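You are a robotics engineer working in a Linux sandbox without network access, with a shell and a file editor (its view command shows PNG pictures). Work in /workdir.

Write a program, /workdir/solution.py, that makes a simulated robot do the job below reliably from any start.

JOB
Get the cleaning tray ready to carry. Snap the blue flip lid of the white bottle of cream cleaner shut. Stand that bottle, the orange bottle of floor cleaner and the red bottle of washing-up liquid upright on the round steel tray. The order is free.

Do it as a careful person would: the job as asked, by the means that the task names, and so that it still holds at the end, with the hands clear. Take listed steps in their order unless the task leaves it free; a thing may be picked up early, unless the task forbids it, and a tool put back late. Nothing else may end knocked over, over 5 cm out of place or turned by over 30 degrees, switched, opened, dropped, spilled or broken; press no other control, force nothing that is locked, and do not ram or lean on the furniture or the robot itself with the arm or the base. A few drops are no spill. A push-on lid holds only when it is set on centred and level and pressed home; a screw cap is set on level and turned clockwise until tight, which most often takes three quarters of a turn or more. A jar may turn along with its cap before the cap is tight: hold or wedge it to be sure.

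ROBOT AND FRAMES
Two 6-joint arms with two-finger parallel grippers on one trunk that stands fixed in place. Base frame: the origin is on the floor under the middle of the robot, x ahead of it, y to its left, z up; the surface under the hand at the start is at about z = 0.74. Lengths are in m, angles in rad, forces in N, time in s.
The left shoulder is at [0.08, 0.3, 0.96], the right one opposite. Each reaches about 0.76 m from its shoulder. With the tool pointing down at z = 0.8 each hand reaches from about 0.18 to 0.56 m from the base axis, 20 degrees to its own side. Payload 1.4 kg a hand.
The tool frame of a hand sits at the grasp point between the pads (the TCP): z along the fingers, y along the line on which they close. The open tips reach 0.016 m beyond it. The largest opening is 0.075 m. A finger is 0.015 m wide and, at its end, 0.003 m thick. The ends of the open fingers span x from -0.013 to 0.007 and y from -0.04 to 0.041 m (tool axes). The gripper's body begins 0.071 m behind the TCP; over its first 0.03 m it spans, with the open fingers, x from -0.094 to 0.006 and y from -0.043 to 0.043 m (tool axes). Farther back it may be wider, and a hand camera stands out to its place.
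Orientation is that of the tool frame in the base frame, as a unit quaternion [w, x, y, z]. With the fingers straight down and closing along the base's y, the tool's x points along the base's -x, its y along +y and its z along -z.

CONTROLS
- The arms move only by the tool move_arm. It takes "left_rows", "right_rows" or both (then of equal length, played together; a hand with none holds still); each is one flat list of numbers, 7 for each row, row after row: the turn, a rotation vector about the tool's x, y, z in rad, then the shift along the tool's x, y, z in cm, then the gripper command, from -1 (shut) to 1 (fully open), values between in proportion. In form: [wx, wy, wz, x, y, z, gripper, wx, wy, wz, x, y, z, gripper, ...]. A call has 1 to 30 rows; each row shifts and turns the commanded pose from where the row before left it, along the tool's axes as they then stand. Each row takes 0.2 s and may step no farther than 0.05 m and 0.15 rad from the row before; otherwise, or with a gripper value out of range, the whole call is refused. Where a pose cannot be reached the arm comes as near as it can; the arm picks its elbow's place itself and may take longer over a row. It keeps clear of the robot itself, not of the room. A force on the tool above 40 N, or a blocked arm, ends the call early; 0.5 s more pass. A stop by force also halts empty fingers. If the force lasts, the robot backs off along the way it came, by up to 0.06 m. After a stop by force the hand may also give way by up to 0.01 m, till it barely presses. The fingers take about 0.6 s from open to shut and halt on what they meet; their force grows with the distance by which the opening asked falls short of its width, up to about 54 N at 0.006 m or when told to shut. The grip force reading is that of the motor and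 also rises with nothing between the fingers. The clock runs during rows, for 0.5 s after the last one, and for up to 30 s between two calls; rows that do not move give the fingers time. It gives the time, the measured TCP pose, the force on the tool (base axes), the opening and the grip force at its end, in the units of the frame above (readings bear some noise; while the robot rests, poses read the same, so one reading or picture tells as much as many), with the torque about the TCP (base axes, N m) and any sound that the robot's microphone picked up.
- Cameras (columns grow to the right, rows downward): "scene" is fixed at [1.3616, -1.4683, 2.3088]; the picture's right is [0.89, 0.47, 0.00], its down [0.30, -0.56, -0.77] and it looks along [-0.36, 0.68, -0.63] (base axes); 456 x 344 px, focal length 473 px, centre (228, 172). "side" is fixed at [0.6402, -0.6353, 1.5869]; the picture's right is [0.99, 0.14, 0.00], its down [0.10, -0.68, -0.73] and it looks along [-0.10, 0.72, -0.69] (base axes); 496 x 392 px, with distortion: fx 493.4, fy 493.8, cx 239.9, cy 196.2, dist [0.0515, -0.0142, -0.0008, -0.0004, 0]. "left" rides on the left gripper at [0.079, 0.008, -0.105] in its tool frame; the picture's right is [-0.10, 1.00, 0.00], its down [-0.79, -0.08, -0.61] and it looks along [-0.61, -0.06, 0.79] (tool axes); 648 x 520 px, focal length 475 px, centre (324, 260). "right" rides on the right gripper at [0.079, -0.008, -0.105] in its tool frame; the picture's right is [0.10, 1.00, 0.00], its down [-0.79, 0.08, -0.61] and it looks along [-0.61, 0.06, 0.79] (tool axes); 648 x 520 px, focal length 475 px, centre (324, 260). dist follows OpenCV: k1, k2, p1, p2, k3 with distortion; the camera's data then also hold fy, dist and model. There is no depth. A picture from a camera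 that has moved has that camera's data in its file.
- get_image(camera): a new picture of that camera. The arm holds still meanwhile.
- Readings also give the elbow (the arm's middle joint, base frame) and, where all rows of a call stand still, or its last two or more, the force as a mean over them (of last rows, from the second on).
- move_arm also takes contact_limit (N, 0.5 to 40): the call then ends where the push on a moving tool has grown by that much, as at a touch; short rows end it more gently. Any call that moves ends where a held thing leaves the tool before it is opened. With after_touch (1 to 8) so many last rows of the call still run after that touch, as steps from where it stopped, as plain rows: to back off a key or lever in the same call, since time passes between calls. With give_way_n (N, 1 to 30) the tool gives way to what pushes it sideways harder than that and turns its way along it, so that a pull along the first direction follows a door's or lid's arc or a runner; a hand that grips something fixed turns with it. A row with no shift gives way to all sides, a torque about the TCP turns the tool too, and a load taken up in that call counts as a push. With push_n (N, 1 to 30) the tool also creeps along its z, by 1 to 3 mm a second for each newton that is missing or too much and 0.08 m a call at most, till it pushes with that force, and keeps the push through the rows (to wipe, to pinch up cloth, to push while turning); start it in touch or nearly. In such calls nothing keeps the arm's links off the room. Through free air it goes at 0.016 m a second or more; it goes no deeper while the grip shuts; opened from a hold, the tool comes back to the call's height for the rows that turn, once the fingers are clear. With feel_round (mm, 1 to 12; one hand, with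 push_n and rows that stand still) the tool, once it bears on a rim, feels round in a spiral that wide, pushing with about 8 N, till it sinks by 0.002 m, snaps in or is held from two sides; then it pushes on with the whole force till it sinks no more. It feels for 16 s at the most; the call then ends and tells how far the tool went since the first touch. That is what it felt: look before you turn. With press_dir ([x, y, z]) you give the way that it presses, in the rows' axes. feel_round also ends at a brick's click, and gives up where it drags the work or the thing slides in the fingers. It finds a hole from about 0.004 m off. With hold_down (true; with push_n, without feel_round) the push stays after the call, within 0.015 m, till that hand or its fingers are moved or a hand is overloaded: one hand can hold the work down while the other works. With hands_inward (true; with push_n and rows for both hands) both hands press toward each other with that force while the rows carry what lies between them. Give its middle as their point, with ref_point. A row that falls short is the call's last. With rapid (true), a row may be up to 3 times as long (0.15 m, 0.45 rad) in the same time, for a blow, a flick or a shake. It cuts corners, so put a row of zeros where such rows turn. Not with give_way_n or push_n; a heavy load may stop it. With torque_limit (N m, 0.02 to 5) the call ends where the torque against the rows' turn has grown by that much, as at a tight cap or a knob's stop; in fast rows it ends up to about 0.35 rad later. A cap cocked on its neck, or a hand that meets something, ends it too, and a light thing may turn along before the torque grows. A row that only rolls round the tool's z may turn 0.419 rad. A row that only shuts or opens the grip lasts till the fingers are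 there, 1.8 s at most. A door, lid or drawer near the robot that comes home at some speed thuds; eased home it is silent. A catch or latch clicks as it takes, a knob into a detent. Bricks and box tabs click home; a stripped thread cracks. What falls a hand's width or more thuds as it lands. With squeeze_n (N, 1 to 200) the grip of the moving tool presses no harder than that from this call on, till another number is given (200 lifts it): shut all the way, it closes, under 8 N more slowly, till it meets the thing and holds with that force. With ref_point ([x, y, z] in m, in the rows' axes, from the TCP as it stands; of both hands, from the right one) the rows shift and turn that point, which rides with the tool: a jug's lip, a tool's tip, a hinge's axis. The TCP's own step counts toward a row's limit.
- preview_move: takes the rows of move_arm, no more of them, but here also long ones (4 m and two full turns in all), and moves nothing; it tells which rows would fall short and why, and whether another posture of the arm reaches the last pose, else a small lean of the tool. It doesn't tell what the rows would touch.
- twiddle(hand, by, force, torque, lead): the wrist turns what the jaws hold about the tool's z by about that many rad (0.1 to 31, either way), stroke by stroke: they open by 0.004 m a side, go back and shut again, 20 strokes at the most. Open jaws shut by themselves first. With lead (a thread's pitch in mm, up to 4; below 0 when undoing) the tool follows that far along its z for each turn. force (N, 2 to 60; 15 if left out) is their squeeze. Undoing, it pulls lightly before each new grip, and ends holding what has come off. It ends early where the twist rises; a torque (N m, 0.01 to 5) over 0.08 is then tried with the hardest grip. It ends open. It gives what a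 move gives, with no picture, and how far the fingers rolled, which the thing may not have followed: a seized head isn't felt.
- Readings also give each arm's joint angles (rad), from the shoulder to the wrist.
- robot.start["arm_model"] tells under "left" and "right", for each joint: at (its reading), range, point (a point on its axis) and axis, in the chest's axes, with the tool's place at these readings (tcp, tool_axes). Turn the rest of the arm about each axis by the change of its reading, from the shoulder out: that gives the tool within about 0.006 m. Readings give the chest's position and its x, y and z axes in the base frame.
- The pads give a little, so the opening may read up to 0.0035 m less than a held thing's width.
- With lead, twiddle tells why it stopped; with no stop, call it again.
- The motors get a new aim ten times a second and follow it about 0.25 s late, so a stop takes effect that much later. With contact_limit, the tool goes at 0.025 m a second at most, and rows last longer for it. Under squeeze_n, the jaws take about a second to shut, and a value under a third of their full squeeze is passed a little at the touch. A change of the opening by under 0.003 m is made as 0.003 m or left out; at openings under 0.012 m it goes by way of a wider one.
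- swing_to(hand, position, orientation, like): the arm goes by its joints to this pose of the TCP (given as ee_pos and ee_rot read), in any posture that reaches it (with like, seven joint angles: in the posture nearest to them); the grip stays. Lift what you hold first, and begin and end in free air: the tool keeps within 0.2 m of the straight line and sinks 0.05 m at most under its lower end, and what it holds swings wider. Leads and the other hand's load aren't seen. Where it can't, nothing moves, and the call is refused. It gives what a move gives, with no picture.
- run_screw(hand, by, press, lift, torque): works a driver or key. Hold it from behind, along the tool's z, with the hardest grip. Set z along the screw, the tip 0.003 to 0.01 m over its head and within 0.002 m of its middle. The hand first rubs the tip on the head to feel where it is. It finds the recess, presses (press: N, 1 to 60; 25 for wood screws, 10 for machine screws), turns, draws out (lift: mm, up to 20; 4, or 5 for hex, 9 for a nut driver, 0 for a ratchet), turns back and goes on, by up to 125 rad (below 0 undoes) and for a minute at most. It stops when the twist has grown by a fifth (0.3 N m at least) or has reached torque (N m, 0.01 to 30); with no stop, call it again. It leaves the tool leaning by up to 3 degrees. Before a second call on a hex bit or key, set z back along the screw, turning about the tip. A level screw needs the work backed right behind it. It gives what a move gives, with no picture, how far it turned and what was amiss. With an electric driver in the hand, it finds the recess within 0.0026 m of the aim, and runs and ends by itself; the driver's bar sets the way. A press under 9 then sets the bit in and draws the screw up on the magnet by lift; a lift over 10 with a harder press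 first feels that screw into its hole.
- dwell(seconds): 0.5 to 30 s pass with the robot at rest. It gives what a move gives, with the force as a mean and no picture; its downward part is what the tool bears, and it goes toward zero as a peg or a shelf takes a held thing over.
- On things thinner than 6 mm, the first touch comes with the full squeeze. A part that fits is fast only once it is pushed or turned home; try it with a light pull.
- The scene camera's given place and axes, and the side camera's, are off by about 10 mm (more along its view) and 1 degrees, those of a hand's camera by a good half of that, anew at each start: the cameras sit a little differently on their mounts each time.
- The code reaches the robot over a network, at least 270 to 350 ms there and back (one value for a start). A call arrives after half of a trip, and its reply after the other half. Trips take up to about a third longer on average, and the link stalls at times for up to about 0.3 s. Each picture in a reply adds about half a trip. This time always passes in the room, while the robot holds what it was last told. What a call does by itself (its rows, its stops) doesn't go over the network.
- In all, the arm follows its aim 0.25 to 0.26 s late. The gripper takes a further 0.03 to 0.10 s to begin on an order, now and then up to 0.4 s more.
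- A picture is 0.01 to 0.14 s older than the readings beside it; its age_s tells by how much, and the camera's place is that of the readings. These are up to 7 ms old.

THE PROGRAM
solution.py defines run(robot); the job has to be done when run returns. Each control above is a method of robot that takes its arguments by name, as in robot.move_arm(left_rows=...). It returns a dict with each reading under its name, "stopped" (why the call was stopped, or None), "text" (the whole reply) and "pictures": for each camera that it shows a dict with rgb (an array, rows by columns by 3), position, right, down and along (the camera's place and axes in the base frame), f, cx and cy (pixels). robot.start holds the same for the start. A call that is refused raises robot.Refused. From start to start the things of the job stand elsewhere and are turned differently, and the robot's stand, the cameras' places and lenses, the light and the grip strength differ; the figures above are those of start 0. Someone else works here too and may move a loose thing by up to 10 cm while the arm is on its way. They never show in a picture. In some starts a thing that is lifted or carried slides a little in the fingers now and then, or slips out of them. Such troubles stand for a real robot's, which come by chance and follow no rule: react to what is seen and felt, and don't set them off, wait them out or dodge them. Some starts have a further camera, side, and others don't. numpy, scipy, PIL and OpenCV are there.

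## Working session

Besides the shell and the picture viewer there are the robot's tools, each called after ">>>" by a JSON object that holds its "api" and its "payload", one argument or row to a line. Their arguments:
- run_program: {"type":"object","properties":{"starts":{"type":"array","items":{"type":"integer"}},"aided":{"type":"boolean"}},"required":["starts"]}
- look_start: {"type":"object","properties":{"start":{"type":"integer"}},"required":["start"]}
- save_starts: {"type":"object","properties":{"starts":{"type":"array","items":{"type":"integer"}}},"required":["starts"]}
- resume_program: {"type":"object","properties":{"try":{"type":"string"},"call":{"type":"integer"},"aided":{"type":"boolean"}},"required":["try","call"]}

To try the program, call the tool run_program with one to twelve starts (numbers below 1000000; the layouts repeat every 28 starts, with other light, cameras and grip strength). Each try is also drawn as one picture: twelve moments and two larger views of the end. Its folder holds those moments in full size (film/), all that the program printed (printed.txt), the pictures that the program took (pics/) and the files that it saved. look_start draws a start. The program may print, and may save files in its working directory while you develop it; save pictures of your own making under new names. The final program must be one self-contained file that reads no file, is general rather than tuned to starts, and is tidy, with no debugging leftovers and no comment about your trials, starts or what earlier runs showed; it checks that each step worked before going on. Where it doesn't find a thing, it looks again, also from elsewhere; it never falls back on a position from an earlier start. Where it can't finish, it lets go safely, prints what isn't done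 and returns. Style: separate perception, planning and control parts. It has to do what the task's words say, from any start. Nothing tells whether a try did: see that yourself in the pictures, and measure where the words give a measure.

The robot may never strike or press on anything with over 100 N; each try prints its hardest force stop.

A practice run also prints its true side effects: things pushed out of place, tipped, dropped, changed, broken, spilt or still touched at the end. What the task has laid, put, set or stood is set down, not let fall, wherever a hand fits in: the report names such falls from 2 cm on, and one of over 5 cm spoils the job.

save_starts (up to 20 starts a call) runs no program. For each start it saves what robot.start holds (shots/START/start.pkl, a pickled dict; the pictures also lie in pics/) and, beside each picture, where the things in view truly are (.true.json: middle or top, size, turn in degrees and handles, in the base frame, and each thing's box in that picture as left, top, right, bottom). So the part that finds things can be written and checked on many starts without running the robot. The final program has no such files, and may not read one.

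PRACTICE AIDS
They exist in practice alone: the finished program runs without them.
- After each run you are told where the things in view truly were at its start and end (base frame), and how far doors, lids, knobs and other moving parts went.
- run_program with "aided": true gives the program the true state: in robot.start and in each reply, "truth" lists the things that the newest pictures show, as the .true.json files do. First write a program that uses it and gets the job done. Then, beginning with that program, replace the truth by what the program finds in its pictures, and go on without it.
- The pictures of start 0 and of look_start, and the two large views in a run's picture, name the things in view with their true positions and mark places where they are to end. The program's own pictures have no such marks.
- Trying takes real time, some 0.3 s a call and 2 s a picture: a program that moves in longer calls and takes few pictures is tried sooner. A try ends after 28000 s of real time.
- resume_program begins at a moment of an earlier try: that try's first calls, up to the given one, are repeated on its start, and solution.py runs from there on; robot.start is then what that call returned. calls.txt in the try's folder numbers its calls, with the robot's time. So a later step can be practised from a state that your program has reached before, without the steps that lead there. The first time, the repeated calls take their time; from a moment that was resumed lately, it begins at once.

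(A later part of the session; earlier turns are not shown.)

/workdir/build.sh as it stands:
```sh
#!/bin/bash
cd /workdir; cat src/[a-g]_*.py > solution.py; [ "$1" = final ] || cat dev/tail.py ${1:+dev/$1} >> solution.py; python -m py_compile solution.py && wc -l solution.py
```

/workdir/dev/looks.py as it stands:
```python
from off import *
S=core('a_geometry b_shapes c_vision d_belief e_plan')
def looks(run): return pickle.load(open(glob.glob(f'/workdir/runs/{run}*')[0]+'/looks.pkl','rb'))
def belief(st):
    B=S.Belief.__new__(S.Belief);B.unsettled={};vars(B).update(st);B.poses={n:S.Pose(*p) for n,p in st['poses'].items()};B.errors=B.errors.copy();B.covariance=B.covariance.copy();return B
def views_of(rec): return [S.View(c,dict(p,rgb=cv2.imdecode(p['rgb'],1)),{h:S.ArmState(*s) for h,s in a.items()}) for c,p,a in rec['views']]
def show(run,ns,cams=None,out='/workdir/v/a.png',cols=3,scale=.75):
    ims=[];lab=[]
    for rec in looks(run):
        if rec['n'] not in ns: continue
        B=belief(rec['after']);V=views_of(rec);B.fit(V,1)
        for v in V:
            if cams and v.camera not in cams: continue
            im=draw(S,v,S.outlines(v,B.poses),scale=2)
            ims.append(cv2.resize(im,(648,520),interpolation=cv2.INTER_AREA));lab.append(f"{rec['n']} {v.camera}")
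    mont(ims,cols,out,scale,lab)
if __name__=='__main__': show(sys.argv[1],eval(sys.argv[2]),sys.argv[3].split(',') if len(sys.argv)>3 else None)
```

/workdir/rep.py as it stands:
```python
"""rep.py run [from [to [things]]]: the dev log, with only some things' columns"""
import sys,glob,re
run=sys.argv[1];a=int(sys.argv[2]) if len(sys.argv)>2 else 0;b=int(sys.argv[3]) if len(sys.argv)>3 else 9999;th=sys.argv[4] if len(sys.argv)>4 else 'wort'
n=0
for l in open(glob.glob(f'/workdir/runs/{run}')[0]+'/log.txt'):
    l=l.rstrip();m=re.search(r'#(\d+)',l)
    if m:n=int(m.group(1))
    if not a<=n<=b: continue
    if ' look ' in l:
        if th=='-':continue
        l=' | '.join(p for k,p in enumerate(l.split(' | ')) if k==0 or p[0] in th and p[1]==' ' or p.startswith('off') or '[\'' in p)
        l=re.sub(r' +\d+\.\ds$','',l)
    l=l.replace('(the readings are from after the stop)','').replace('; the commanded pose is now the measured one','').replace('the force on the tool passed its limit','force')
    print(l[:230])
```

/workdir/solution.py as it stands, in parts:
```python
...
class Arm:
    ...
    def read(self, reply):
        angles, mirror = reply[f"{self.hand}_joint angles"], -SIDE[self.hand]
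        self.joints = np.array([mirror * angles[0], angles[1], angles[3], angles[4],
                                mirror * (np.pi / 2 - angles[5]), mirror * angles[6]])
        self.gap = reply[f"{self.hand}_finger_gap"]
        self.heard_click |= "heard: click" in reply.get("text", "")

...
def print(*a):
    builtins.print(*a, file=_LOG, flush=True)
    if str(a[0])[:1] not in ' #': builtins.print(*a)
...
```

```bash
cd /workdir && for r in runs/044_*; do echo $r $(grep -c . $r/log.txt) $(grep -c "relay" $r/log.txt); done; python rep.py 044_start331 150 300 - | head -30; cat dev/t40.py | head -30
```

```text
runs/044_start312 70 0
runs/044_start313 74 0
runs/044_start314 92 1
runs/044_start324 131 0
runs/044_start326 82 0
runs/044_start327 80 0
runs/044_start329 92 1
runs/044_start331 82 0
runs/044_start332 94 1
runs/044_start335 80 0
runs/044_start337 98 1
runs/044_start338 76 0
#151 t=187 load 0->6 gap 0.0432 off [1.649 0.19  0.767] F [-1.6, 1.4, 1.4]
   #155 !! ['stopped (right hand): the held thing left the tool']
Trouble: the bottle slipped out.
#161 t=196 withdraw
   plan_deliveries ['white', np.False_] 6s
#175 t=212 transfer white right pick [ 0.473 -0.228  0.942  1.052  0.   ] place [ 0.774 -0.03   0.946  0.358  0.   ] worry 0.02 0.22
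#204 t=253 load 0->6 gap 0.0432 off [-0.722  0.585 -1.263] F [1.5, 0.3, -0.8]
#213 t=260 put
#248 t=299 load 6->0 gap 0.0432 off [0.429 0.627 4.209] F [-13.5, -6.9, -2.6]
#254 t=306 withdraw
   plan_deliveries ['orange', np.False_] 3s
#266 t=318 transfer orange left pick [ 0.493  0.082  0.981 -1.381  0.   ] place [ 0.783  0.07   0.984 -0.301  0.   ] worry 0.03 0.33
#296 t=355 load 0->10 gap 0.0383 off [-0.249  0.813  0.486] F [1.8, -0.3, 0.0]
from looks import *
np.set_printoptions(precision=3,suppress=True,linewidth=200)
class V: pass
for d in sorted(glob.glob('/workdir/runs/042_*')+glob.glob('/workdir/runs/031_*')):
    L=pickle.load(open(d+'/looks.pkl','rb'));worst={};lost=[]
    for rec in L:
        B=belief(rec['after'])
        if B.lost:lost.append(rec['n'])
        for c,p,a in rec['views']:
            if c in S.HANDS and rec['kind']=='follow':
                v=V();v.camera=c;v.arms={h:S.ArmState(*s) for h,s in a.items()};v.slack=np.zeros(7)
                t,e,_=B._hand_error(v);q=a[c][0];loc=np.array([e[:3]@S.heading(q[0]),e[:3]@S.heading(q[0]+np.pi/2),e[2]])
                if t.origin[2]<1.06 and np.linalg.norm(loc)>np.linalg.norm(worst.get(c,(np.zeros(3),))[0]):worst[c]=(loc,rec['n'],q[2],np.degrees(e[3:]@S.heading(q[0]+np.pi/2)))
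                if d.endswith('301') and 513<rec['n']<600 and c=='left':print('   ',rec['n'],(loc*1000).round(),np.degrees(e[3:]@S.heading(q[0]+np.pi/2)).round(1),t.stance,q[2].round(2),B.mounts[c])
    print(d[-3:],*(f"{h[0]} {(w[0]*1000).round()} #{w[1]} elbow {w[2]:.2f} pitch {w[3]:.1f} |" for h,w in sorted(worst.items())),'lost',lost)
```

```bash
cd /workdir && ls runs/044_start324 | head -20; ls runs/044_start324/pics | head; cat runs/044_start324/printed.txt; head -5 runs/044_start324/calls.txt; du -sh runs; df -h . | tail -1
```

```text
calls.txt
film
film.png
log.txt
looks.pkl
pics
printed.txt
solution.py
swings.pkl
000_left.json
000_left.png
000_right.json
000_right.png
000_scene.json
000_scene.png
000_side.json
000_side.png
019_right.json
019_right.png
Trouble: the bottle slipped out.
Trouble: the bottle slipped out.
Trouble: not where it was: tray.
Done.
calls 649 cpu 101
1 1.0 s swing_to
2 2.2 s swing_to
3 3.3 s swing_to
4 4.4 s swing_to
5 5.5 s swing_to
9.0G	runs
/dev/vda        252G   11G   71G  13% /
```

```bash
cd /workdir && cp -r src old/src_044 && ./build.sh final && awk 'length>120{print FILENAME":"FNR}' solution.py; python -m pyflakes solution.py 2>&1 | head; python - <<'EOF'
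import ast,re,collections
src=open('solution.py').read();t=ast.parse(src)
names=set()
for n in ast.walk(t):
    if isinstance(n,(ast.FunctionDef,ast.ClassDef)):names.add(n.name)
    if isinstance(n,ast.Name) and isinstance(n.ctx,ast.Store) and n.id.isupper():names.add(n.id)
    if isinstance(n,ast.Attribute) and isinstance(n.ctx,ast.Store):names.add(n.attr)
print([n for n in names if len(re.findall(r'\b'+n+r'\b',src))<2])
print(re.findall(r'open\(|pickle|truth|start\d',src))
EOF
grep -n "#" solution.py | grep -v "# ==" | cut -c1-170
```

```text
1925 solution.py
python3.13: No module named pyflakes
['__len__', 'run', '__getitem__', '__matmul__']
[]
18:# Geometry and kinematics
32:STRAIGHTEST_ELBOW = 0.55   # a straighter one adds next to no reach, and leaves the hand's height unsteady
33:STIFFNESS = np.array([80.0, 80.0, 80.0, 10.0, 10.0, 10.0])   # N m per rad
161:# Shapes
188:    body: tuple          # sections from the foot up
191:    weight: float        # N
192:    grip_height: float   # of the TCP over the foot
227:LID_PIVOT = np.array([0.0, 0.02, 0.207])   # in the white bottle's frame; the hinge runs along x
236:SHELF_CORNER = np.array([0.16, 0.433, 0.857])   # of the trunk that carries the arms
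238:FINGER_SECTIONS = ((16, -5.4, 2.5), (-11, -26, 7.3), (-60, -56, 27.5))   # mm: z, top x, thickness
241:FINGER_SPHERES = 16   # so many of a hand's spheres cover its fingers
283:# Perception: pictures and outlines
288:CHANCE = 0.2   # the evidence that an outline point finds at a wrong place
328:        self.slack = np.zeros(7)   # this picture's own shift and turn of the hand, and swelling of outlines
580:    view.rgb = np.max([other.rgb for other in views], 0)   # the dark fingers stay, all else turns bright
606:# Perception: where things are
632:UPRIGHT, FALLEN = 0.06, 1.2   # tilts
633:STRAY = 0.35   # how far a lost thing may have got
635:# A hand's error: lasting offsets of its joints, its sag and its tool; then a shift and a turn that change with posture.
647:    SURE, CONVINCING, CREDIBLE = 0.55, 0.42, 0.32   # shares of an outline that lie on edges of the pictures
659:        self.unsettled = {}   # things that were seen to have moved: in how many more pictures they are sought anew
675:    # -- cameras and hands
682:        model[3:, 6] = directions[1] * (length((points[3] - points[0])[:2]) - 0.2)   # sag with the reach
731:    # -- fitting
807:    # -- searching
901:# Planning: clearances
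922:HOPELESS = 2.0   # a step that causes more worry than this is not tried
1023:# Planning: which bottle goes where, and how it is held
1026:OPEN_TO_TAKE, OPEN_TO_LEAVE = 0.026, 0.016   # the fingers' opening beyond a cap's width
1029:DETOUR_COSTS = 0.3, 0.08   # where a bottle is in the straight way of the arm, or of its load
1206:# Planning: standing a fallen bottle up
1209:OVER_FALLEN = 0.06    # the height from which a hand comes down on a lying bottle
1210:SWIVEL_SHARE = 7 / 12   # so far up, the bottle's weight swivels it between the pads; from there the hand turns with it
1217:    facing: float   # over 0 where the fingers point toward the foot
1219:    veer: float     # how far the cap is swung round the foot on the way up
1275:# Planning: the lid
1279:OVER_LID = 0.035   # the height from which the fingertip comes down behind the lid
1330:# Planning: ways through the air
1333:LOW_CARRY, HIGH_CARRY = 0.022, 0.066   # the foot's height over the table, away from the tray and over its rim
1379:        chosen = [0] if stances[0, 2] > start[2] + 0.01 else []   # beside the tray's rim, straight up first
1423:# Control
1432:    grip: Pose     # of the bottle, in the tool frame
1433:    pitch: float   # of the tool while the bottle is upright
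1441:    STRETCHED, STRETCHED_SWING = 1.1, 0.12   # with its elbow this straight, a quick loaded arm reads a large force
1445:        self.error = Pose(np.zeros(3), np.eye(3))   # from the tool as it is read to the tool as it was seen
1481:        if self.hold is None and splits and "left the tool" in str(reply["stopped"]):   # late news of a slip
1538:# The job
1555:        self.attempt, self.failures = None, []   # a hand with the stance that it aims at; those that went wrong
1561:    # -- seeing
1612:    # -- moving about
1646:    # -- handling bottles
1779:    # -- the lid
1850:    # -- the whole
```

>>> {"api": "run_program", "payload": {
  "starts": [315,316,317,318,319,320,321,322,323,325,330,333],
  "aided": false
}}

```text
start 315: the program ran to its end; ended at 567 s after 564 calls; force stops 0; side effects: none; picture: runs/045_start315/film.png
truly, at the start (base frame, m): cream cleaner flip lid middle [0.478, -0.079, 0.964], turned to 110.0 degrees (shut 0.0, open 150.0); cream cleaner middle [0.479, -0.049, 0.843], turned 178.0 degrees; round tray middle [0.8, -0.131, 0.763], turned 96.0 degrees; cleaner bottle middle [0.595, 0.148, 0.864], turned -33.0 degrees; washing-up liquid middle [0.806, 0.378, 0.852], turned 0.0 degrees; lid middle [0.595, 0.148, 0.979], turned -33.0 degrees
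truly, at the end (base frame, m): cream cleaner flip lid middle [0.784, -0.071, 0.954], turned to -0.0 degrees (shut 0.0, open 150.0); cream cleaner middle [0.784, -0.071, 0.847], turned -171.0 degrees; round tray middle [0.8, -0.131, 0.763], turned 96.0 degrees; cleaner bottle middle [0.808, -0.17, 0.868], turned -100.0 degrees; washing-up liquid middle [0.738, -0.139, 0.857], turned -85.0 degrees
truly, parts that move: cream cleaner flip lid turns from 0 (shut) to 150 (open) degrees: 110 at the start, -0 to 110 on the way, -0 at the end
Done.

start 316: the program ran to its end; ended at 456 s after 442 calls; force stops 0; side effects: none; picture: runs/045_start316/film.png
truly, at the start (base frame, m): cream cleaner flip lid middle [0.504, 0.051, 0.964], turned to 110.0 degrees (shut 0.0, open 150.0); cream cleaner middle [0.478, 0.035, 0.843], turned -59.0 degrees; round tray middle [0.742, 0.09, 0.763], turned -98.0 degrees; cleaner bottle middle [0.38, 0.227, 0.864], turned 23.0 degrees; washing-up liquid middle [0.354, 0.358, 0.852], turned -44.0 degrees; lid middle [0.38, 0.227, 0.979], turned 23.0 degrees
truly, at the end (base frame, m): cream cleaner flip lid middle [0.719, 0.034, 0.954], turned to -0.0 degrees (shut 0.0, open 150.0); cream cleaner middle [0.719, 0.034, 0.847], turned -23.0 degrees; round tray middle [0.742, 0.09, 0.763], turned -98.0 degrees; cleaner bottle middle [0.776, 0.111, 0.868], turned 63.0 degrees; washing-up liquid middle [0.697, 0.12, 0.856], turned -110.0 degrees
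truly, parts that move: cream cleaner flip lid turns from 0 (shut) to 150 (open) degrees: 110 at the start, -0 to 110 on the way, -0 at the end
Done.

start 317: the program ran to its end; ended at 467 s after 432 calls; force stops 0; side effects: none; picture: runs/045_start317/film.png
truly, at the start (base frame, m): cream cleaner flip lid middle [0.536, -0.276, 0.964], turned to 110.0 degrees (shut 0.0, open 150.0); cream cleaner middle [0.512, -0.257, 0.843], turned -128.0 degrees; round tray middle [0.754, -0.201, 0.763], turned 179.0 degrees; cleaner bottle middle [0.58, 0.029, 0.864], turned -173.0 degrees; washing-up liquid middle [0.573, 0.2, 0.852], turned 29.0 degrees; lid middle [0.58, 0.029, 0.979], turned -173.0 degrees
truly, at the end (base frame, m): cream cleaner flip lid middle [0.796, -0.173, 0.954], turned to -0.0 degrees (shut 0.0, open 150.0); cream cleaner middle [0.796, -0.174, 0.847], turned -94.0 degrees; round tray middle [0.754, -0.201, 0.763], turned 179.0 degrees; cleaner bottle middle [0.742, -0.252, 0.868], turned 162.0 degrees; washing-up liquid middle [0.715, -0.167, 0.856], turned 9.0 degrees; lid middle [0.742, -0.252, 0.983], turned 162.0 degrees
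truly, parts that move: cream cleaner flip lid turns from 0 (shut) to 150 (open) degrees: 110 at the start, -0 to 110 on the way, -0 at the end
Done.

start 318: the program ran to its end; ended at 456 s after 434 calls; force stops 0; side effects: none; picture: runs/045_start318/film.png
truly, at the start (base frame, m): cream cleaner flip lid middle [0.325, 0.202, 0.964], turned to 110.0 degrees (shut 0.0, open 150.0); cream cleaner middle [0.315, 0.173, 0.843], turned -18.0 degrees; round tray middle [0.705, 0.09, 0.763], turned -33.0 degrees; cleaner bottle middle [0.49, 0.375, 0.864], turned -88.0 degrees; washing-up liquid middle [0.634, 0.482, 0.852], turned -28.0 degrees; lid middle [0.49, 0.375, 0.979], turned -88.0 degrees
truly, at the end (base frame, m): cream cleaner flip lid middle [0.662, 0.087, 0.954], turned to -0.0 degrees (shut 0.0, open 150.0); cream cleaner middle [0.662, 0.088, 0.847], turned -23.0 degrees; round tray middle [0.705, 0.09, 0.763], turned -33.0 degrees; cleaner bottle middle [0.75, 0.056, 0.868], turned -128.0 degrees; washing-up liquid middle [0.711, 0.144, 0.856], turned -31.0 degrees
truly, parts that move: cream cleaner flip lid turns from 0 (shut) to 150 (open) degrees: 110 at the start, -0 to 110 on the way, -0 at the end
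Done.

start 319: the program ran to its end; ended at 513 s after 460 calls; force stops 0; side effects: none; picture: runs/045_start319/film.png
truly, at the start (base frame, m): cream cleaner flip lid middle [0.441, -0.288, 0.964], turned to 110.0 degrees (shut 0.0, open 150.0); cream cleaner middle [0.415, -0.272, 0.843], turned -121.0 degrees; round tray middle [0.822, -0.18, 0.763], turned 58.0 degrees; cleaner bottle middle [0.491, -0.16, 0.864], turned -5.0 degrees; washing-up liquid middle [0.556, 0.206, 0.852], turned -155.0 degrees; lid middle [0.491, -0.16, 0.979], turned -5.0 degrees
truly, at the end (base frame, m): cream cleaner flip lid middle [0.796, -0.116, 0.954], turned to -0.0 degrees (shut 0.0, open 150.0); cream cleaner middle [0.796, -0.116, 0.847], turned -161.0 degrees; round tray middle [0.822, -0.18, 0.763], turned 58.0 degrees; cleaner bottle middle [0.814, -0.239, 0.868], turned 0.0 degrees; washing-up liquid middle [0.78, -0.179, 0.856], turned -175.0 degrees
truly, parts that move: cream cleaner flip lid turns from 0 (shut) to 150 (open) degrees: 110 at the start, 0 to 110 on the way, -0 at the end
Done.

start 320: the program ran to its end; ended at 575 s after 567 calls; force stops 0; side effects: none; picture: runs/045_start320/film.png
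truly, at the start (base frame, m): cream cleaner flip lid middle [0.529, -0.008, 0.964], turned to 110.0 degrees (shut 0.0, open 150.0); cream cleaner middle [0.507, 0.013, 0.843], turned -134.0 degrees; round tray middle [0.76, -0.301, 0.763], turned -29.0 degrees; cleaner bottle middle [0.612, 0.135, 0.864], turned -21.0 degrees; washing-up liquid middle [0.754, 0.182, 0.852], turned -24.0 degrees; lid middle [0.612, 0.135, 0.979], turned -21.0 degrees
truly, at the end (base frame, m): cream cleaner flip lid middle [0.766, -0.358, 0.954], turned to -0.0 degrees (shut 0.0, open 150.0); cream cleaner middle [0.767, -0.359, 0.847], turned -175.0 degrees; round tray middle [0.76, -0.301, 0.763], turned -29.0 degrees; cleaner bottle middle [0.781, -0.262, 0.868], turned -62.0 degrees; washing-up liquid middle [0.704, -0.296, 0.856], turned -94.0 degrees
truly, parts that move: cream cleaner flip lid turns from 0 (shut) to 150 (open) degrees: 110 at the start, -0 to 110 on the way, -0 at the end
Done.

start 321: the program ran to its end; ended at 519 s after 466 calls; force stops 0; side effects: none; picture: runs/045_start321/film.png
truly, at the start (base frame, m): cream cleaner flip lid middle [0.497, 0.124, 0.964], turned to 110.0 degrees (shut 0.0, open 150.0); cream cleaner middle [0.479, 0.1, 0.843], turned -37.0 degrees; round tray middle [0.685, 0.443, 0.763], turned -100.0 degrees; cleaner bottle middle [0.409, 0.2, 0.864], turned 57.0 degrees; washing-up liquid middle [0.369, 0.496, 0.852], turned 105.0 degrees; lid middle [0.409, 0.2, 0.979], turned 57.0 degrees
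truly, at the end (base frame, m): cream cleaner flip lid middle [0.66, 0.496, 0.954], turned to -0.0 degrees (shut 0.0, open 150.0); cream cleaner middle [0.66, 0.496, 0.847], turned 23.0 degrees; round tray middle [0.685, 0.443, 0.763], turned -100.0 degrees; cleaner bottle middle [0.734, 0.437, 0.868], turned 83.0 degrees; washing-up liquid middle [0.656, 0.405, 0.856], turned 91.0 degrees; lid middle [0.734, 0.437, 0.983], turned 83.0 degrees
truly, parts that move: cream cleaner flip lid turns from 0 (shut) to 150 (open) degrees: 110 at the start, 0 to 110 on the way, -0 at the end
Done.

start 322: the program ran to its end; ended at 477 s after 452 calls; force stops 0; side effects: none; picture: runs/045_start322/film.png
truly, at the start (base frame, m): cream cleaner flip lid middle [0.535, 0.047, 0.964], turned to 110.0 degrees (shut 0.0, open 150.0); cream cleaner middle [0.553, 0.023, 0.843], turned 36.0 degrees; round tray middle [0.691, 0.296, 0.763], turned 93.0 degrees; cleaner bottle middle [0.326, 0.121, 0.864], turned -2.0 degrees; washing-up liquid middle [0.177, 0.505, 0.852], turned 137.0 degrees; lid middle [0.326, 0.121, 0.979], turned -2.0 degrees
truly, at the end (base frame, m): cream cleaner flip lid middle [0.699, 0.243, 0.954], turned to -0.0 degrees (shut 0.0, open 150.0); cream cleaner middle [0.699, 0.243, 0.847], turned 38.0 degrees; round tray middle [0.691, 0.296, 0.763], turned 93.0 degrees; cleaner bottle middle [0.652, 0.306, 0.868], turned 39.0 degrees; washing-up liquid middle [0.749, 0.322, 0.856], turned 118.0 degrees; lid middle [0.652, 0.306, 0.983], turned 39.0 degrees
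truly, parts that move: cream cleaner flip lid turns from 0 (shut) to 150 (open) degrees: 110 at the start, -0 to 110 on the way, -0 at the end
Done.

start 323: the program ran to its end; ended at 479 s after 453 calls; force stops 0; side effects: none; picture: runs/045_start323/film.png
truly, at the start (base frame, m): cream cleaner flip lid middle [0.524, -0.166, 0.964], turned to 110.0 degrees (shut 0.0, open 150.0); cream cleaner middle [0.494, -0.162, 0.843], turned -98.0 degrees; round tray middle [0.735, 0.138, 0.763], turned 90.0 degrees; cleaner bottle middle [0.511, 0.184, 0.864], turned -96.0 degrees; washing-up liquid middle [0.354, 0.29, 0.852], turned -174.0 degrees; lid middle [0.511, 0.184, 0.979], turned -96.0 degrees
truly, at the end (base frame, m): cream cleaner flip lid middle [0.683, 0.12, 0.954], turned to -0.0 degrees (shut 0.0, open 150.0); cream cleaner middle [0.683, 0.12, 0.847], turned -69.0 degrees; round tray middle [0.735, 0.138, 0.763], turned 90.0 degrees; cleaner bottle middle [0.772, 0.102, 0.868], turned -125.0 degrees; washing-up liquid middle [0.74, 0.19, 0.856], turned 179.0 degrees
truly, parts that move: cream cleaner flip lid turns from 0 (shut) to 150 (open) degrees: 110 at the start, 0 to 110 on the way, -0 at the end
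Done.

start 325: the program ran to its end; ended at 492 s after 462 calls; force stops 0; side effects: none; picture: runs/045_start325/film.png
truly, at the start (base frame, m): cream cleaner flip lid middle [0.529, -0.136, 0.964], turned to 110.0 degrees (shut 0.0, open 150.0); cream cleaner middle [0.499, -0.13, 0.843], turned -101.0 degrees; round tray middle [0.761, -0.027, 0.763], turned 128.0 degrees; cleaner bottle middle [0.315, 0.217, 0.864], turned -180.0 degrees; washing-up liquid middle [0.361, 0.304, 0.852], turned 176.0 degrees; lid middle [0.315, 0.217, 0.979], turned -180.0 degrees
truly, at the end (base frame, m): cream cleaner flip lid middle [0.762, 0.02, 0.954], turned to -0.0 degrees (shut 0.0, open 150.0); cream cleaner middle [0.763, 0.02, 0.847], turned -61.0 degrees; round tray middle [0.761, -0.027, 0.763], turned 128.0 degrees; cleaner bottle middle [0.774, -0.08, 0.868], turned -172.0 degrees; washing-up liquid middle [0.698, -0.02, 0.856], turned 84.0 degrees
truly, parts that move: cream cleaner flip lid turns from 0 (shut) to 150 (open) degrees: 110 at the start, 0 to 110 on the way, -0 at the end
Done.

start 330: the program ran to its end; ended at 698 s after 606 calls; force stops 0; side effects: washing up liquid tipped; washing up liquid was dropped, not set down; washing-up liquid was let fall 10 cm into its place; picture: runs/045_start330/film.png
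truly, at the start (base frame, m): cream cleaner flip lid middle [0.468, -0.019, 0.964], turned to 110.0 degrees (shut 0.0, open 150.0); cream cleaner middle [0.46, 0.011, 0.843], turned -164.0 degrees; round tray middle [0.822, -0.193, 0.763], turned -24.0 degrees; cleaner bottle middle [0.673, 0.122, 0.864], turned -8.0 degrees; washing-up liquid middle [0.803, 0.259, 0.852], turned 139.0 degrees; lid middle [0.673, 0.122, 0.979], turned -8.0 degrees
truly, at the end (base frame, m): cream cleaner flip lid middle [0.46, 0.011, 0.95], turned to -0.0 degrees (shut 0.0, open 150.0); cream cleaner middle [0.46, 0.011, 0.843], turned -165.0 degrees; round tray middle [0.824, -0.196, 0.763], turned -25.0 degrees; cleaner bottle middle [0.807, -0.15, 0.868], turned -35.0 degrees; washing-up liquid middle [0.752, -0.031, 0.779], turned -46.0 degrees
truly, parts that move: cream cleaner flip lid turns from 0 (shut) to 150 (open) degrees: 110 at the start, 0 to 110 on the way, -0 at the end
Trouble: the bottle slipped out.
Trouble: the bottle slipped out.
Trouble: no hand can stand the washing-up liquid up.
Trouble: no hand can stand the washing-up liquid up.
Trouble: no hand can stand the washing-up liquid up.
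Trouble: no hand can stand the washing-up liquid up.
Trouble: no hand can stand the washing-up liquid up.
Trouble: no hand can stand the washing-up liquid up.
Trouble: no hand can stand the washing-up liquid up.
Trouble: no hand can stand the washing-up liquid up.
Trouble: no hand can stand the washing-up liquid up.
Trouble: no hand can stand the washing-up liquid up.
Trouble: no hand can stand the washing-up liquid up.
Trouble: no hand can stand the washing-up liquid up.
Trouble: no hand can stand the washing-up liquid up.
Trouble: no hand can stand the washing-up liquid up.
Trouble: no hand can stand the washing-up liquid up.
Trouble: no hand can stand the washing-up liquid up.
Trouble: no hand can stand the washing-up liquid up.
Not done: the cream cleaner does not stand on the tray; the washing-up liquid does not stand on the tray.

start 333: the program ran to its end; ended at 583 s after 546 calls; force stops 0; side effects: none; picture: runs/045_start333/film.png
truly, at the start (base frame, m): cream cleaner flip lid middle [0.426, -0.059, 0.964], turned to 110.0 degrees (shut 0.0, open 150.0); cream cleaner middle [0.433, -0.089, 0.843], turned 12.0 degrees; round tray middle [0.747, -0.165, 0.763], turned 28.0 degrees; cleaner bottle middle [0.598, 0.094, 0.864], turned 21.0 degrees; washing-up liquid middle [0.778, 0.277, 0.852], turned 118.0 degrees; lid middle [0.598, 0.094, 0.979], turned 21.0 degrees
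truly, at the end (base frame, m): cream cleaner flip lid middle [0.767, -0.107, 0.954], turned to -0.0 degrees (shut 0.0, open 150.0); cream cleaner middle [0.767, -0.107, 0.847], turned -17.0 degrees; round tray middle [0.747, -0.165, 0.763], turned 27.0 degrees; cleaner bottle middle [0.761, -0.215, 0.868], turned 9.0 degrees; washing-up liquid middle [0.691, -0.149, 0.856], turned 78.0 degrees
truly, parts that move: cream cleaner flip lid turns from 0 (shut) to 150 (open) degrees: 110 at the start, -0 to 110 on the way, -0 at the end
Done.
```

View /workdir/runs/045_start330/film.png

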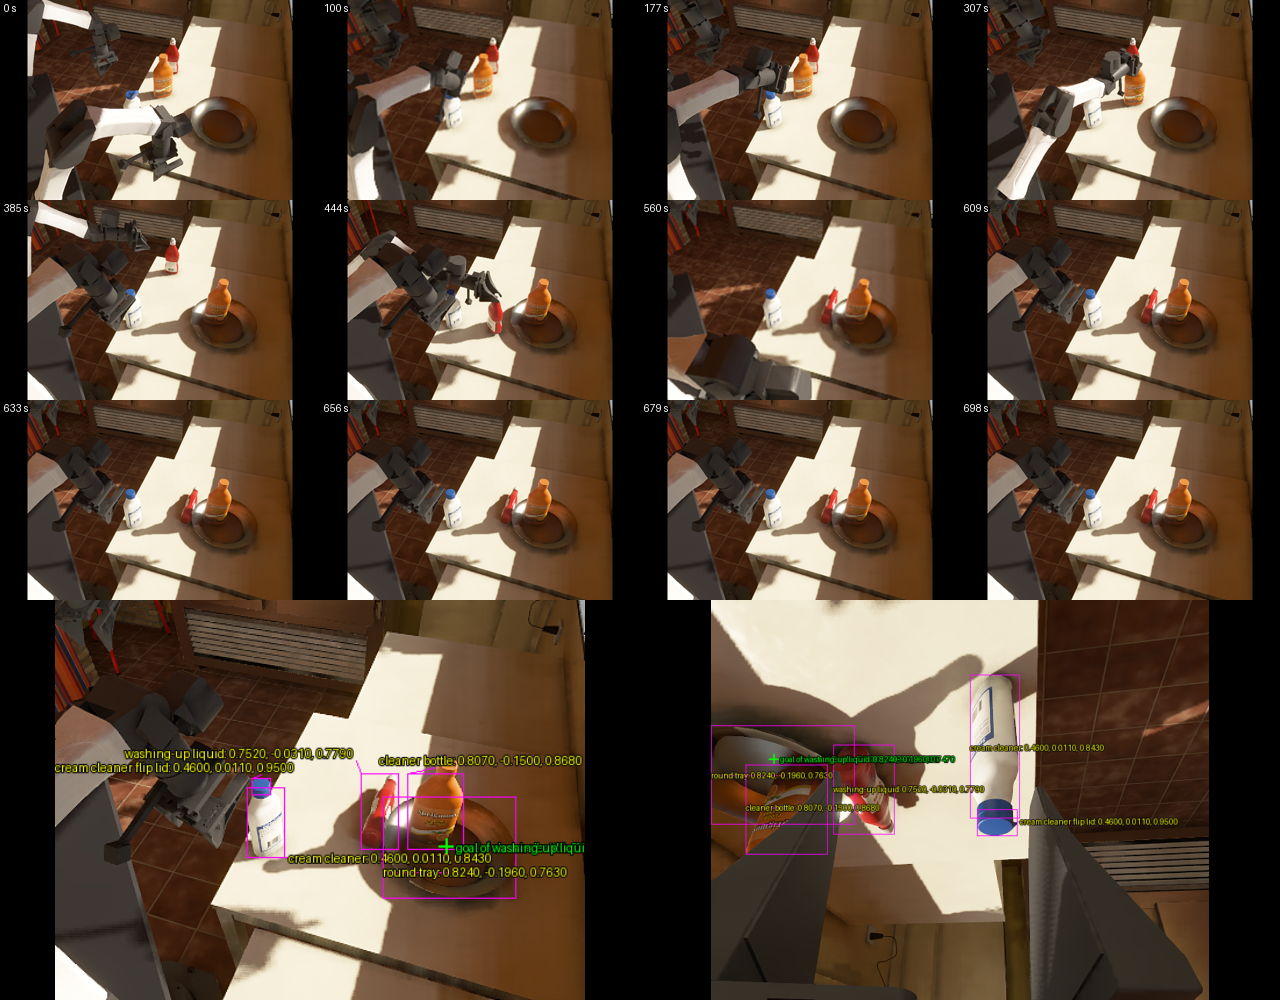

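```bash
cd /workdir && awk '{print $1,$2,$4,$5,$6,$7,$8,$9,$10,$11,$12}' runs/045_start330/calls.txt | sed -n '280,540p' | awk '{printf "%s:%s:%s ", $1,$2,substr($3,1,2)} END{print ""}'; ls runs/045_start330/pics | grep png | tr '\n' ' ' | cut -c1-4000
```

```text
280:321.1:sw 281:322.2:sw 282:323.3:sw 283:324.6:dw 284:325.0:ge 285:325.5:ge 286:326.0:ge 287:326.5:ge 288:328.3:sw 289:329.4:sw 290:330.7:dw 291:331.0:ge 292:331.5:ge 293:332.0:ge 294:332.5:ge 295:334.2:sw 296:335.6:dw 297:335.9:ge 298:336.4:ge 299:336.9:ge 300:337.4:ge 301:339.0:sw 302:340.1:sw 303:341.1:sw 304:342.2:sw 305:343.3:sw 306:344.3:sw 307:345.4:sw 308:347.2:mo 309:348.4:sw 310:349.4:sw 311:351.1:sw 312:352.2:sw 313:353.4:sw 314:354.6:sw 315:355.8:sw 316:357.0:sw 317:358.2:sw 318:359.3:sw 319:360.5:sw 320:361.8:dw 321:362.2:ge 322:362.7:ge 323:363.2:ge 324:363.7:ge 325:369.5:sw 326:371.0:mo 327:372.7:sw 328:373.9:sw 329:375.2:dw 330:375.6:ge 331:376.1:ge 332:376.6:ge 333:377.1:ge 334:379.1:sw 335:380.2:sw 336:381.3:sw 337:382.5:sw 338:383.7:sw 339:385.1:dw 340:385.4:ge 341:385.9:ge 342:386.4:ge 343:386.9:ge 344:388.9:sw 345:390.1:sw 346:391.4:dw 347:391.8:ge 348:392.2:ge 349:392.7:ge 350:394.4:sw 351:395.5:sw 352:396.6:sw 353:398.0:dw 354:398.3:ge 355:398.8:ge 356:399.4:ge 357:401.8:mo 358:402.8:sw 359:403.9:sw 360:405.0:sw 361:406.0:sw 362:407.4:dw 363:407.7:ge 364:408.2:ge 365:408.8:ge 366:409.3:ge 367:411.5:sw 368:412.6:sw 369:413.8:sw 370:414.9:sw 371:416.0:sw 372:417.3:dw 373:417.6:ge 374:418.1:ge 375:418.6:ge 376:419.2:ge 377:420.9:sw 378:422.0:sw 379:423.1:sw 380:424.5:dw 381:424.8:ge 382:425.3:ge 383:425.8:ge 384:426.3:ge 385:428.1:sw 386:429.2:sw 387:430.3:sw 388:431.6:dw 389:432.0:ge 390:432.5:ge 391:433.0:ge 392:433.5:ge 393:435.3:sw 394:436.4:sw 395:437.7:dw 396:438.0:ge 397:438.5:ge 398:439.0:ge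 399:439.5:ge 400:441.2:sw 401:442.3:sw 402:443.6:dw 403:444.0:ge 404:444.5:ge 405:445.0:ge 406:445.5:ge 407:447.3:sw 408:448.4:sw 409:449.4:sw 410:450.5:sw 411:451.6:sw 412:453.1:mo 413:454.1:sw 414:455.2:sw 415:456.9:sw 416:458.0:sw 417:459.3:sw 418:460.4:sw 419:461.7:sw 420:462.9:sw 421:464.0:sw 422:465.2:sw 423:466.3:sw 424:467.4:sw 425:468.8:dw 426:469.1:ge 427:469.6:ge 428:470.1:ge 429:470.6:ge 430:474.6:sw 431:475.9:mo 432:477.6:sw 433:478.7:sw 434:479.9:sw 435:481.0:sw 436:482.1:sw 437:483.3:sw 438:484.6:dw 439:484.9:ge 440:485.4:ge 441:485.9:ge 442:486.4:ge 443:488.3:sw 444:489.4:sw 445:490.6:sw 446:491.9:dw 447:492.3:ge 448:492.8:ge 449:493.3:ge 450:495.0:sw 451:496.1:sw 452:497.2:sw 453:498.5:dw 454:498.9:ge 455:499.4:ge 456:499.9:ge 457:501.9:mo 458:503.0:sw 459:504.1:sw 460:505.1:sw 461:506.2:sw 462:507.5:dw 463:507.9:ge 464:508.4:ge 465:508.9:ge 466:509.4:ge 467:511.6:sw 468:512.5:sw 469:513.6:sw 470:514.6:sw 471:516.0:dw 472:516.4:ge 473:516.9:ge 474:517.4:ge 475:517.9:ge 476:522.1:sw 477:523.3:sw 478:524.5:sw 479:525.7:sw 480:526.9:sw 481:528.1:sw 482:529.3:sw 483:530.4:sw 484:531.7:dw 485:532.1:ge 486:532.6:ge 487:533.1:ge 488:533.6:ge 489:535.6:mo 490:537.3:mo 491:538.6:sw 492:539.9:sw 493:541.2:sw 494:542.5:dw 495:542.9:ge 496:544.2:sw 497:545.4:sw 498:546.8:dw 499:547.1:ge 500:548.5:sw 501:549.8:sw 502:551.1:dw 503:551.4:ge 504:552.8:sw 505:554.1:sw 506:555.4:dw 507:555.8:ge 508:557.2:sw 509:558.4:sw 510:559.8:dw 511:560.1:ge 512:560.6:ge 513:561.1:ge 514:562.6:sw 515:563.8:sw 516:565.2:dw 517:565.5:ge 518:567.0:sw 519:568.2:sw 520:569.6:dw 521:569.9:ge 522:601.4:dw 523:601.8:ge 524:602.3:ge 525:602.8:ge 526:603.3:ge 527:608.4:dw 528:608.7:ge 529:609.2:ge 530:609.7:ge 531:610.2:ge 532:615.7:dw 533:616.0:ge 534:616.5:ge 535:617.0:ge 536:617.6:ge 537:621.4:dw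 538:621.7:ge 539:622.2:ge 540:622.8:ge 
000_left.png 000_right.png 000_scene.png 000_side.png 019_right.png 023_left.png 028_left.png 033_left.png 038_left.png 039_scene.png 040_side.png 044_right.png 049_right.png 052_scene.png 053_side.png 054_left.png 055_right.png 068_scene.png 069_side.png 070_left.png 071_right.png 076_scene.png 077_side.png 078_right.png 083_scene.png 084_side.png 085_right.png 094_scene.png 095_side.png 096_right.png 104_scene.png 105_side.png 106_right.png 114_scene.png 115_side.png 116_right.png 120_scene.png 121_side.png 122_right.png 125_scene.png 126_side.png 127_right.png 130_scene.png 131_side.png 132_right.png 142_scene.png 143_side.png 144_right.png 151_scene.png 152_side.png 153_left.png 154_right.png 163_scene.png 164_side.png 165_left.png 166_right.png 171_scene.png 172_side.png 173_left.png 174_right.png 178_scene.png 179_side.png 180_right.png 186_scene.png 187_side.png 188_right.png 192_scene.png 193_side.png 194_right.png 197_scene.png 198_side.png 199_right.png 208_scene.png 209_side.png 210_left.png 211_right.png 214_scene.png 215_side.png 216_left.png 217_right.png 224_scene.png 225_side.png 226_left.png 227_right.png 239_scene.png 240_side.png 241_left.png 242_right.png 250_scene.png 251_side.png 252_left.png 253_right.png 260_scene.png 261_side.png 262_left.png 263_right.png 267_scene.png 268_side.png 269_right.png 274_scene.png 275_side.png 276_right.png 285_scene.png 286_side.png 287_left.png 288_right.png 292_scene.png 293_side.png 294_left.png 295_right.png 304_scene.png 305_side.png 306_left.png 307_right.png 311_scene.png 312_side.png 313_left.png 314_right.png 317_scene.png 318_side.png 319_left.png 320_right.png 342_scene.png 343_side.png 344_left.png 345_right.png 351_scene.png 352_side.png 353_left.png 354_right.png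 361_scene.png 362_side.png 363_left.png 364_right.png 368_scene.png 369_side.png 370_left.png 375_scene.png 376_side.png 377_left.png 384_scene.png 385_side.png 386_left.png 387_right.png 394_scene.png 395_side.png 396_left.png 397_right.png 402_scene.png 403_side.png 404_left.png 405_right.png 410_scene.png 411_side.png 412_left.png 413_right.png 417_scene.png 418_side.png 419_left.png 420_right.png 424_scene.png 425_side.png 426_left.png 427_right.png 448_scene.png 449_side.png 450_left.png 451_right.png 461_scene.png 462_side.png 463_left.png 464_right.png 469_scene.png 470_side.png 471_right.png 476_scene.png 477_side.png 478_right.png 485_scene.png 486_side.png 487_left.png 488_right.png 494_scene.png 495_side.png 496_left.png 497_right.png 507_scene.png 508_side.png 509_left.png 510_right.png 517_right.png 521_left.png 525_left.png 529_left.png 533_left.png 535_scene.png 536_side.png 540_right.png 544_right.png 547_scene.png 548_side.png 549_left.png 550_right.png 552_scene.png 553_side.png 554_left.png 555_right.png 557_scene.png 558_side.png 559_left.png 560_right.png 562_scene.png 563_side.png 564_left.png 565_right.png 567_scene.png 568_side.png 569_left.png 570_right.png 572_scene.png 573_side.png 574_left.png 575_right.png 577_scene.png 578_side.png 579_left.png 580_right.png 582_scene.png 583_side.png 584_left.png 585_right.png 587_scene.png 588_side.png 589_left.png 590_right.png 592_scene.png 593_side.png 594_left.png 595_right.png 597_scene.png 598_side.png 599_left.png 600_right.png 602_scene.png 603_side.png 604_left.png 605_right.png 607_scene.png 608_side.png 609_left.png 610_right.png 612_scene.png 613_side.png 614_left.png 615_right.png 617_scene.png 618_side.png 619_left.png 620_right.png 622_scene.png 623_side.png 624_left.png 625_right.png 627_scene.png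 628_side.png 629_left.png 630_right.png 
```

```bash
cd /workdir && for r in runs/*/; do n=$(grep -c "slipped out" $r/printed.txt 2>/dev/null); [ "${n:-0}" -gt 0 ] && echo "$r slips $n  $(grep -v 'slipped out' $r/printed.txt | grep -i 'trouble\|done' | sort | uniq -c | tr '\n' ';' | cut -c1-200)"; done; ls runs | cut -c1-3 | uniq -c | tr '\n' ' '; ls dev/fallen | head -30
```

```text
runs/027_start11/ slips 2        1 Done.;
runs/028_start16/ slips 1        1 Done.;
runs/028_start18/ slips 1        1 Done.;      1 Trouble: the left arm met with resistance.;
runs/028_start25/ slips 1        1 Not done: the washing-up liquid does not stand on the tray.;      2 Trouble: not found: red.;      1 Trouble: not where it was: red.;
runs/031_start210/ slips 2        1 Done.;
runs/031_start211/ slips 1        1 Done.;
runs/031_start217/ slips 1        1 Done.;      1 Trouble: the right arm met with resistance.;
runs/031_start220/ slips 2        1 Done.;      4 Trouble: the lid did not snap shut.;
runs/032_start199/ slips 1        1 Not done: the floor cleaner does not stand on the tray.;      1 Trouble: no clear way for the right hand.;      1 Trouble: not found: orange.;      1 Trouble: the right arm met with resistance
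runs/032_start203/ slips 1        1 Not done: the washing-up liquid does not stand on the tray.;
runs/032_start204/ slips 1        1 Not done: the washing-up liquid does not stand on the tray.;
runs/032_start210/ slips 1        1 Not done: the floor cleaner does not stand on the tray.;
runs/032_start211/ slips 1        1 Not done: the floor cleaner does not stand on the tray.;
runs/032_start215/ slips 2        1 Not done: the cream cleaner does not stand on the tray.;
runs/032_start216/ slips 1        1 Not done: the washing-up liquid does not stand on the tray.;
runs/032_start217/ slips 1        1 Not done: the cream cleaner does not stand on the tray.;
runs/032_start220/ slips 2        1 Not done: the washing-up liquid does not stand on the tray.;
runs/032_start221/ slips 1        1 Not done: the floor cleaner does not stand on the tray.;
runs/032_start222/ slips 1        1 Not done: the cream cleaner does not stand on the tray.;
runs/032_start223/ slips 1        1 Not done: the cream cleaner does not stand on the tray.;
runs/037_start210/ slips 1  
runs/042_start305/ slips 2        1 Done.;      1 Trouble: the lid did not snap shut.;
runs/042_start309/ slips 1        1 Done.;
runs/044_start324/ slips 2        1 Done.;      1 Trouble: not where it was: tray.;
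runs/044_start331/ slips 1        1 Done.;
runs/045_start330/ slips 2        1 Not done: the cream cleaner does not stand on the tray; the washing-up liquid does not stand on the tray.;     17 Trouble: no hand can stand the washing-up liquid up.;
      1 003       1 004       1 005       1 006       1 007       1 008       1 009       1 010       1 011       1 012       1 013       1 014       2 015       1 016      12 017       8 018       8 019       3 020       3 021       1 022       4 023       1 024      12 025       4 026       4 027      12 028       2 029       8 030      12 031      12 032       1 033       1 034       1 035       1 036       1 037       1 038       1 039       1 040       1 041      12 042      12 043      12 044      12 045 fallen_032_start199.pkl
fallen_032_start203.pkl
fallen_032_start204.pkl
fallen_032_start210.pkl
fallen_032_start211.pkl
fallen_032_start217.pkl
fallen_032_start220.pkl
fallen_032_start222.pkl
```

```bash
cd /workdir && python - <<'EOF'
from PIL import Image
d='runs/045_start330/pics/'
fs=['495_side','508_side','509_left','510_right','494_scene','507_scene']
ims=[Image.open(d+f+'.png').convert('RGB') for f in fs]
W=Image.new('RGB',(1500,800))
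for k,im in enumerate(ims):W.paste(im.resize((500,400)),(k%3*500,k//3*400))
W.save('v/a.png')
EOF
```

```text
(no output)
```

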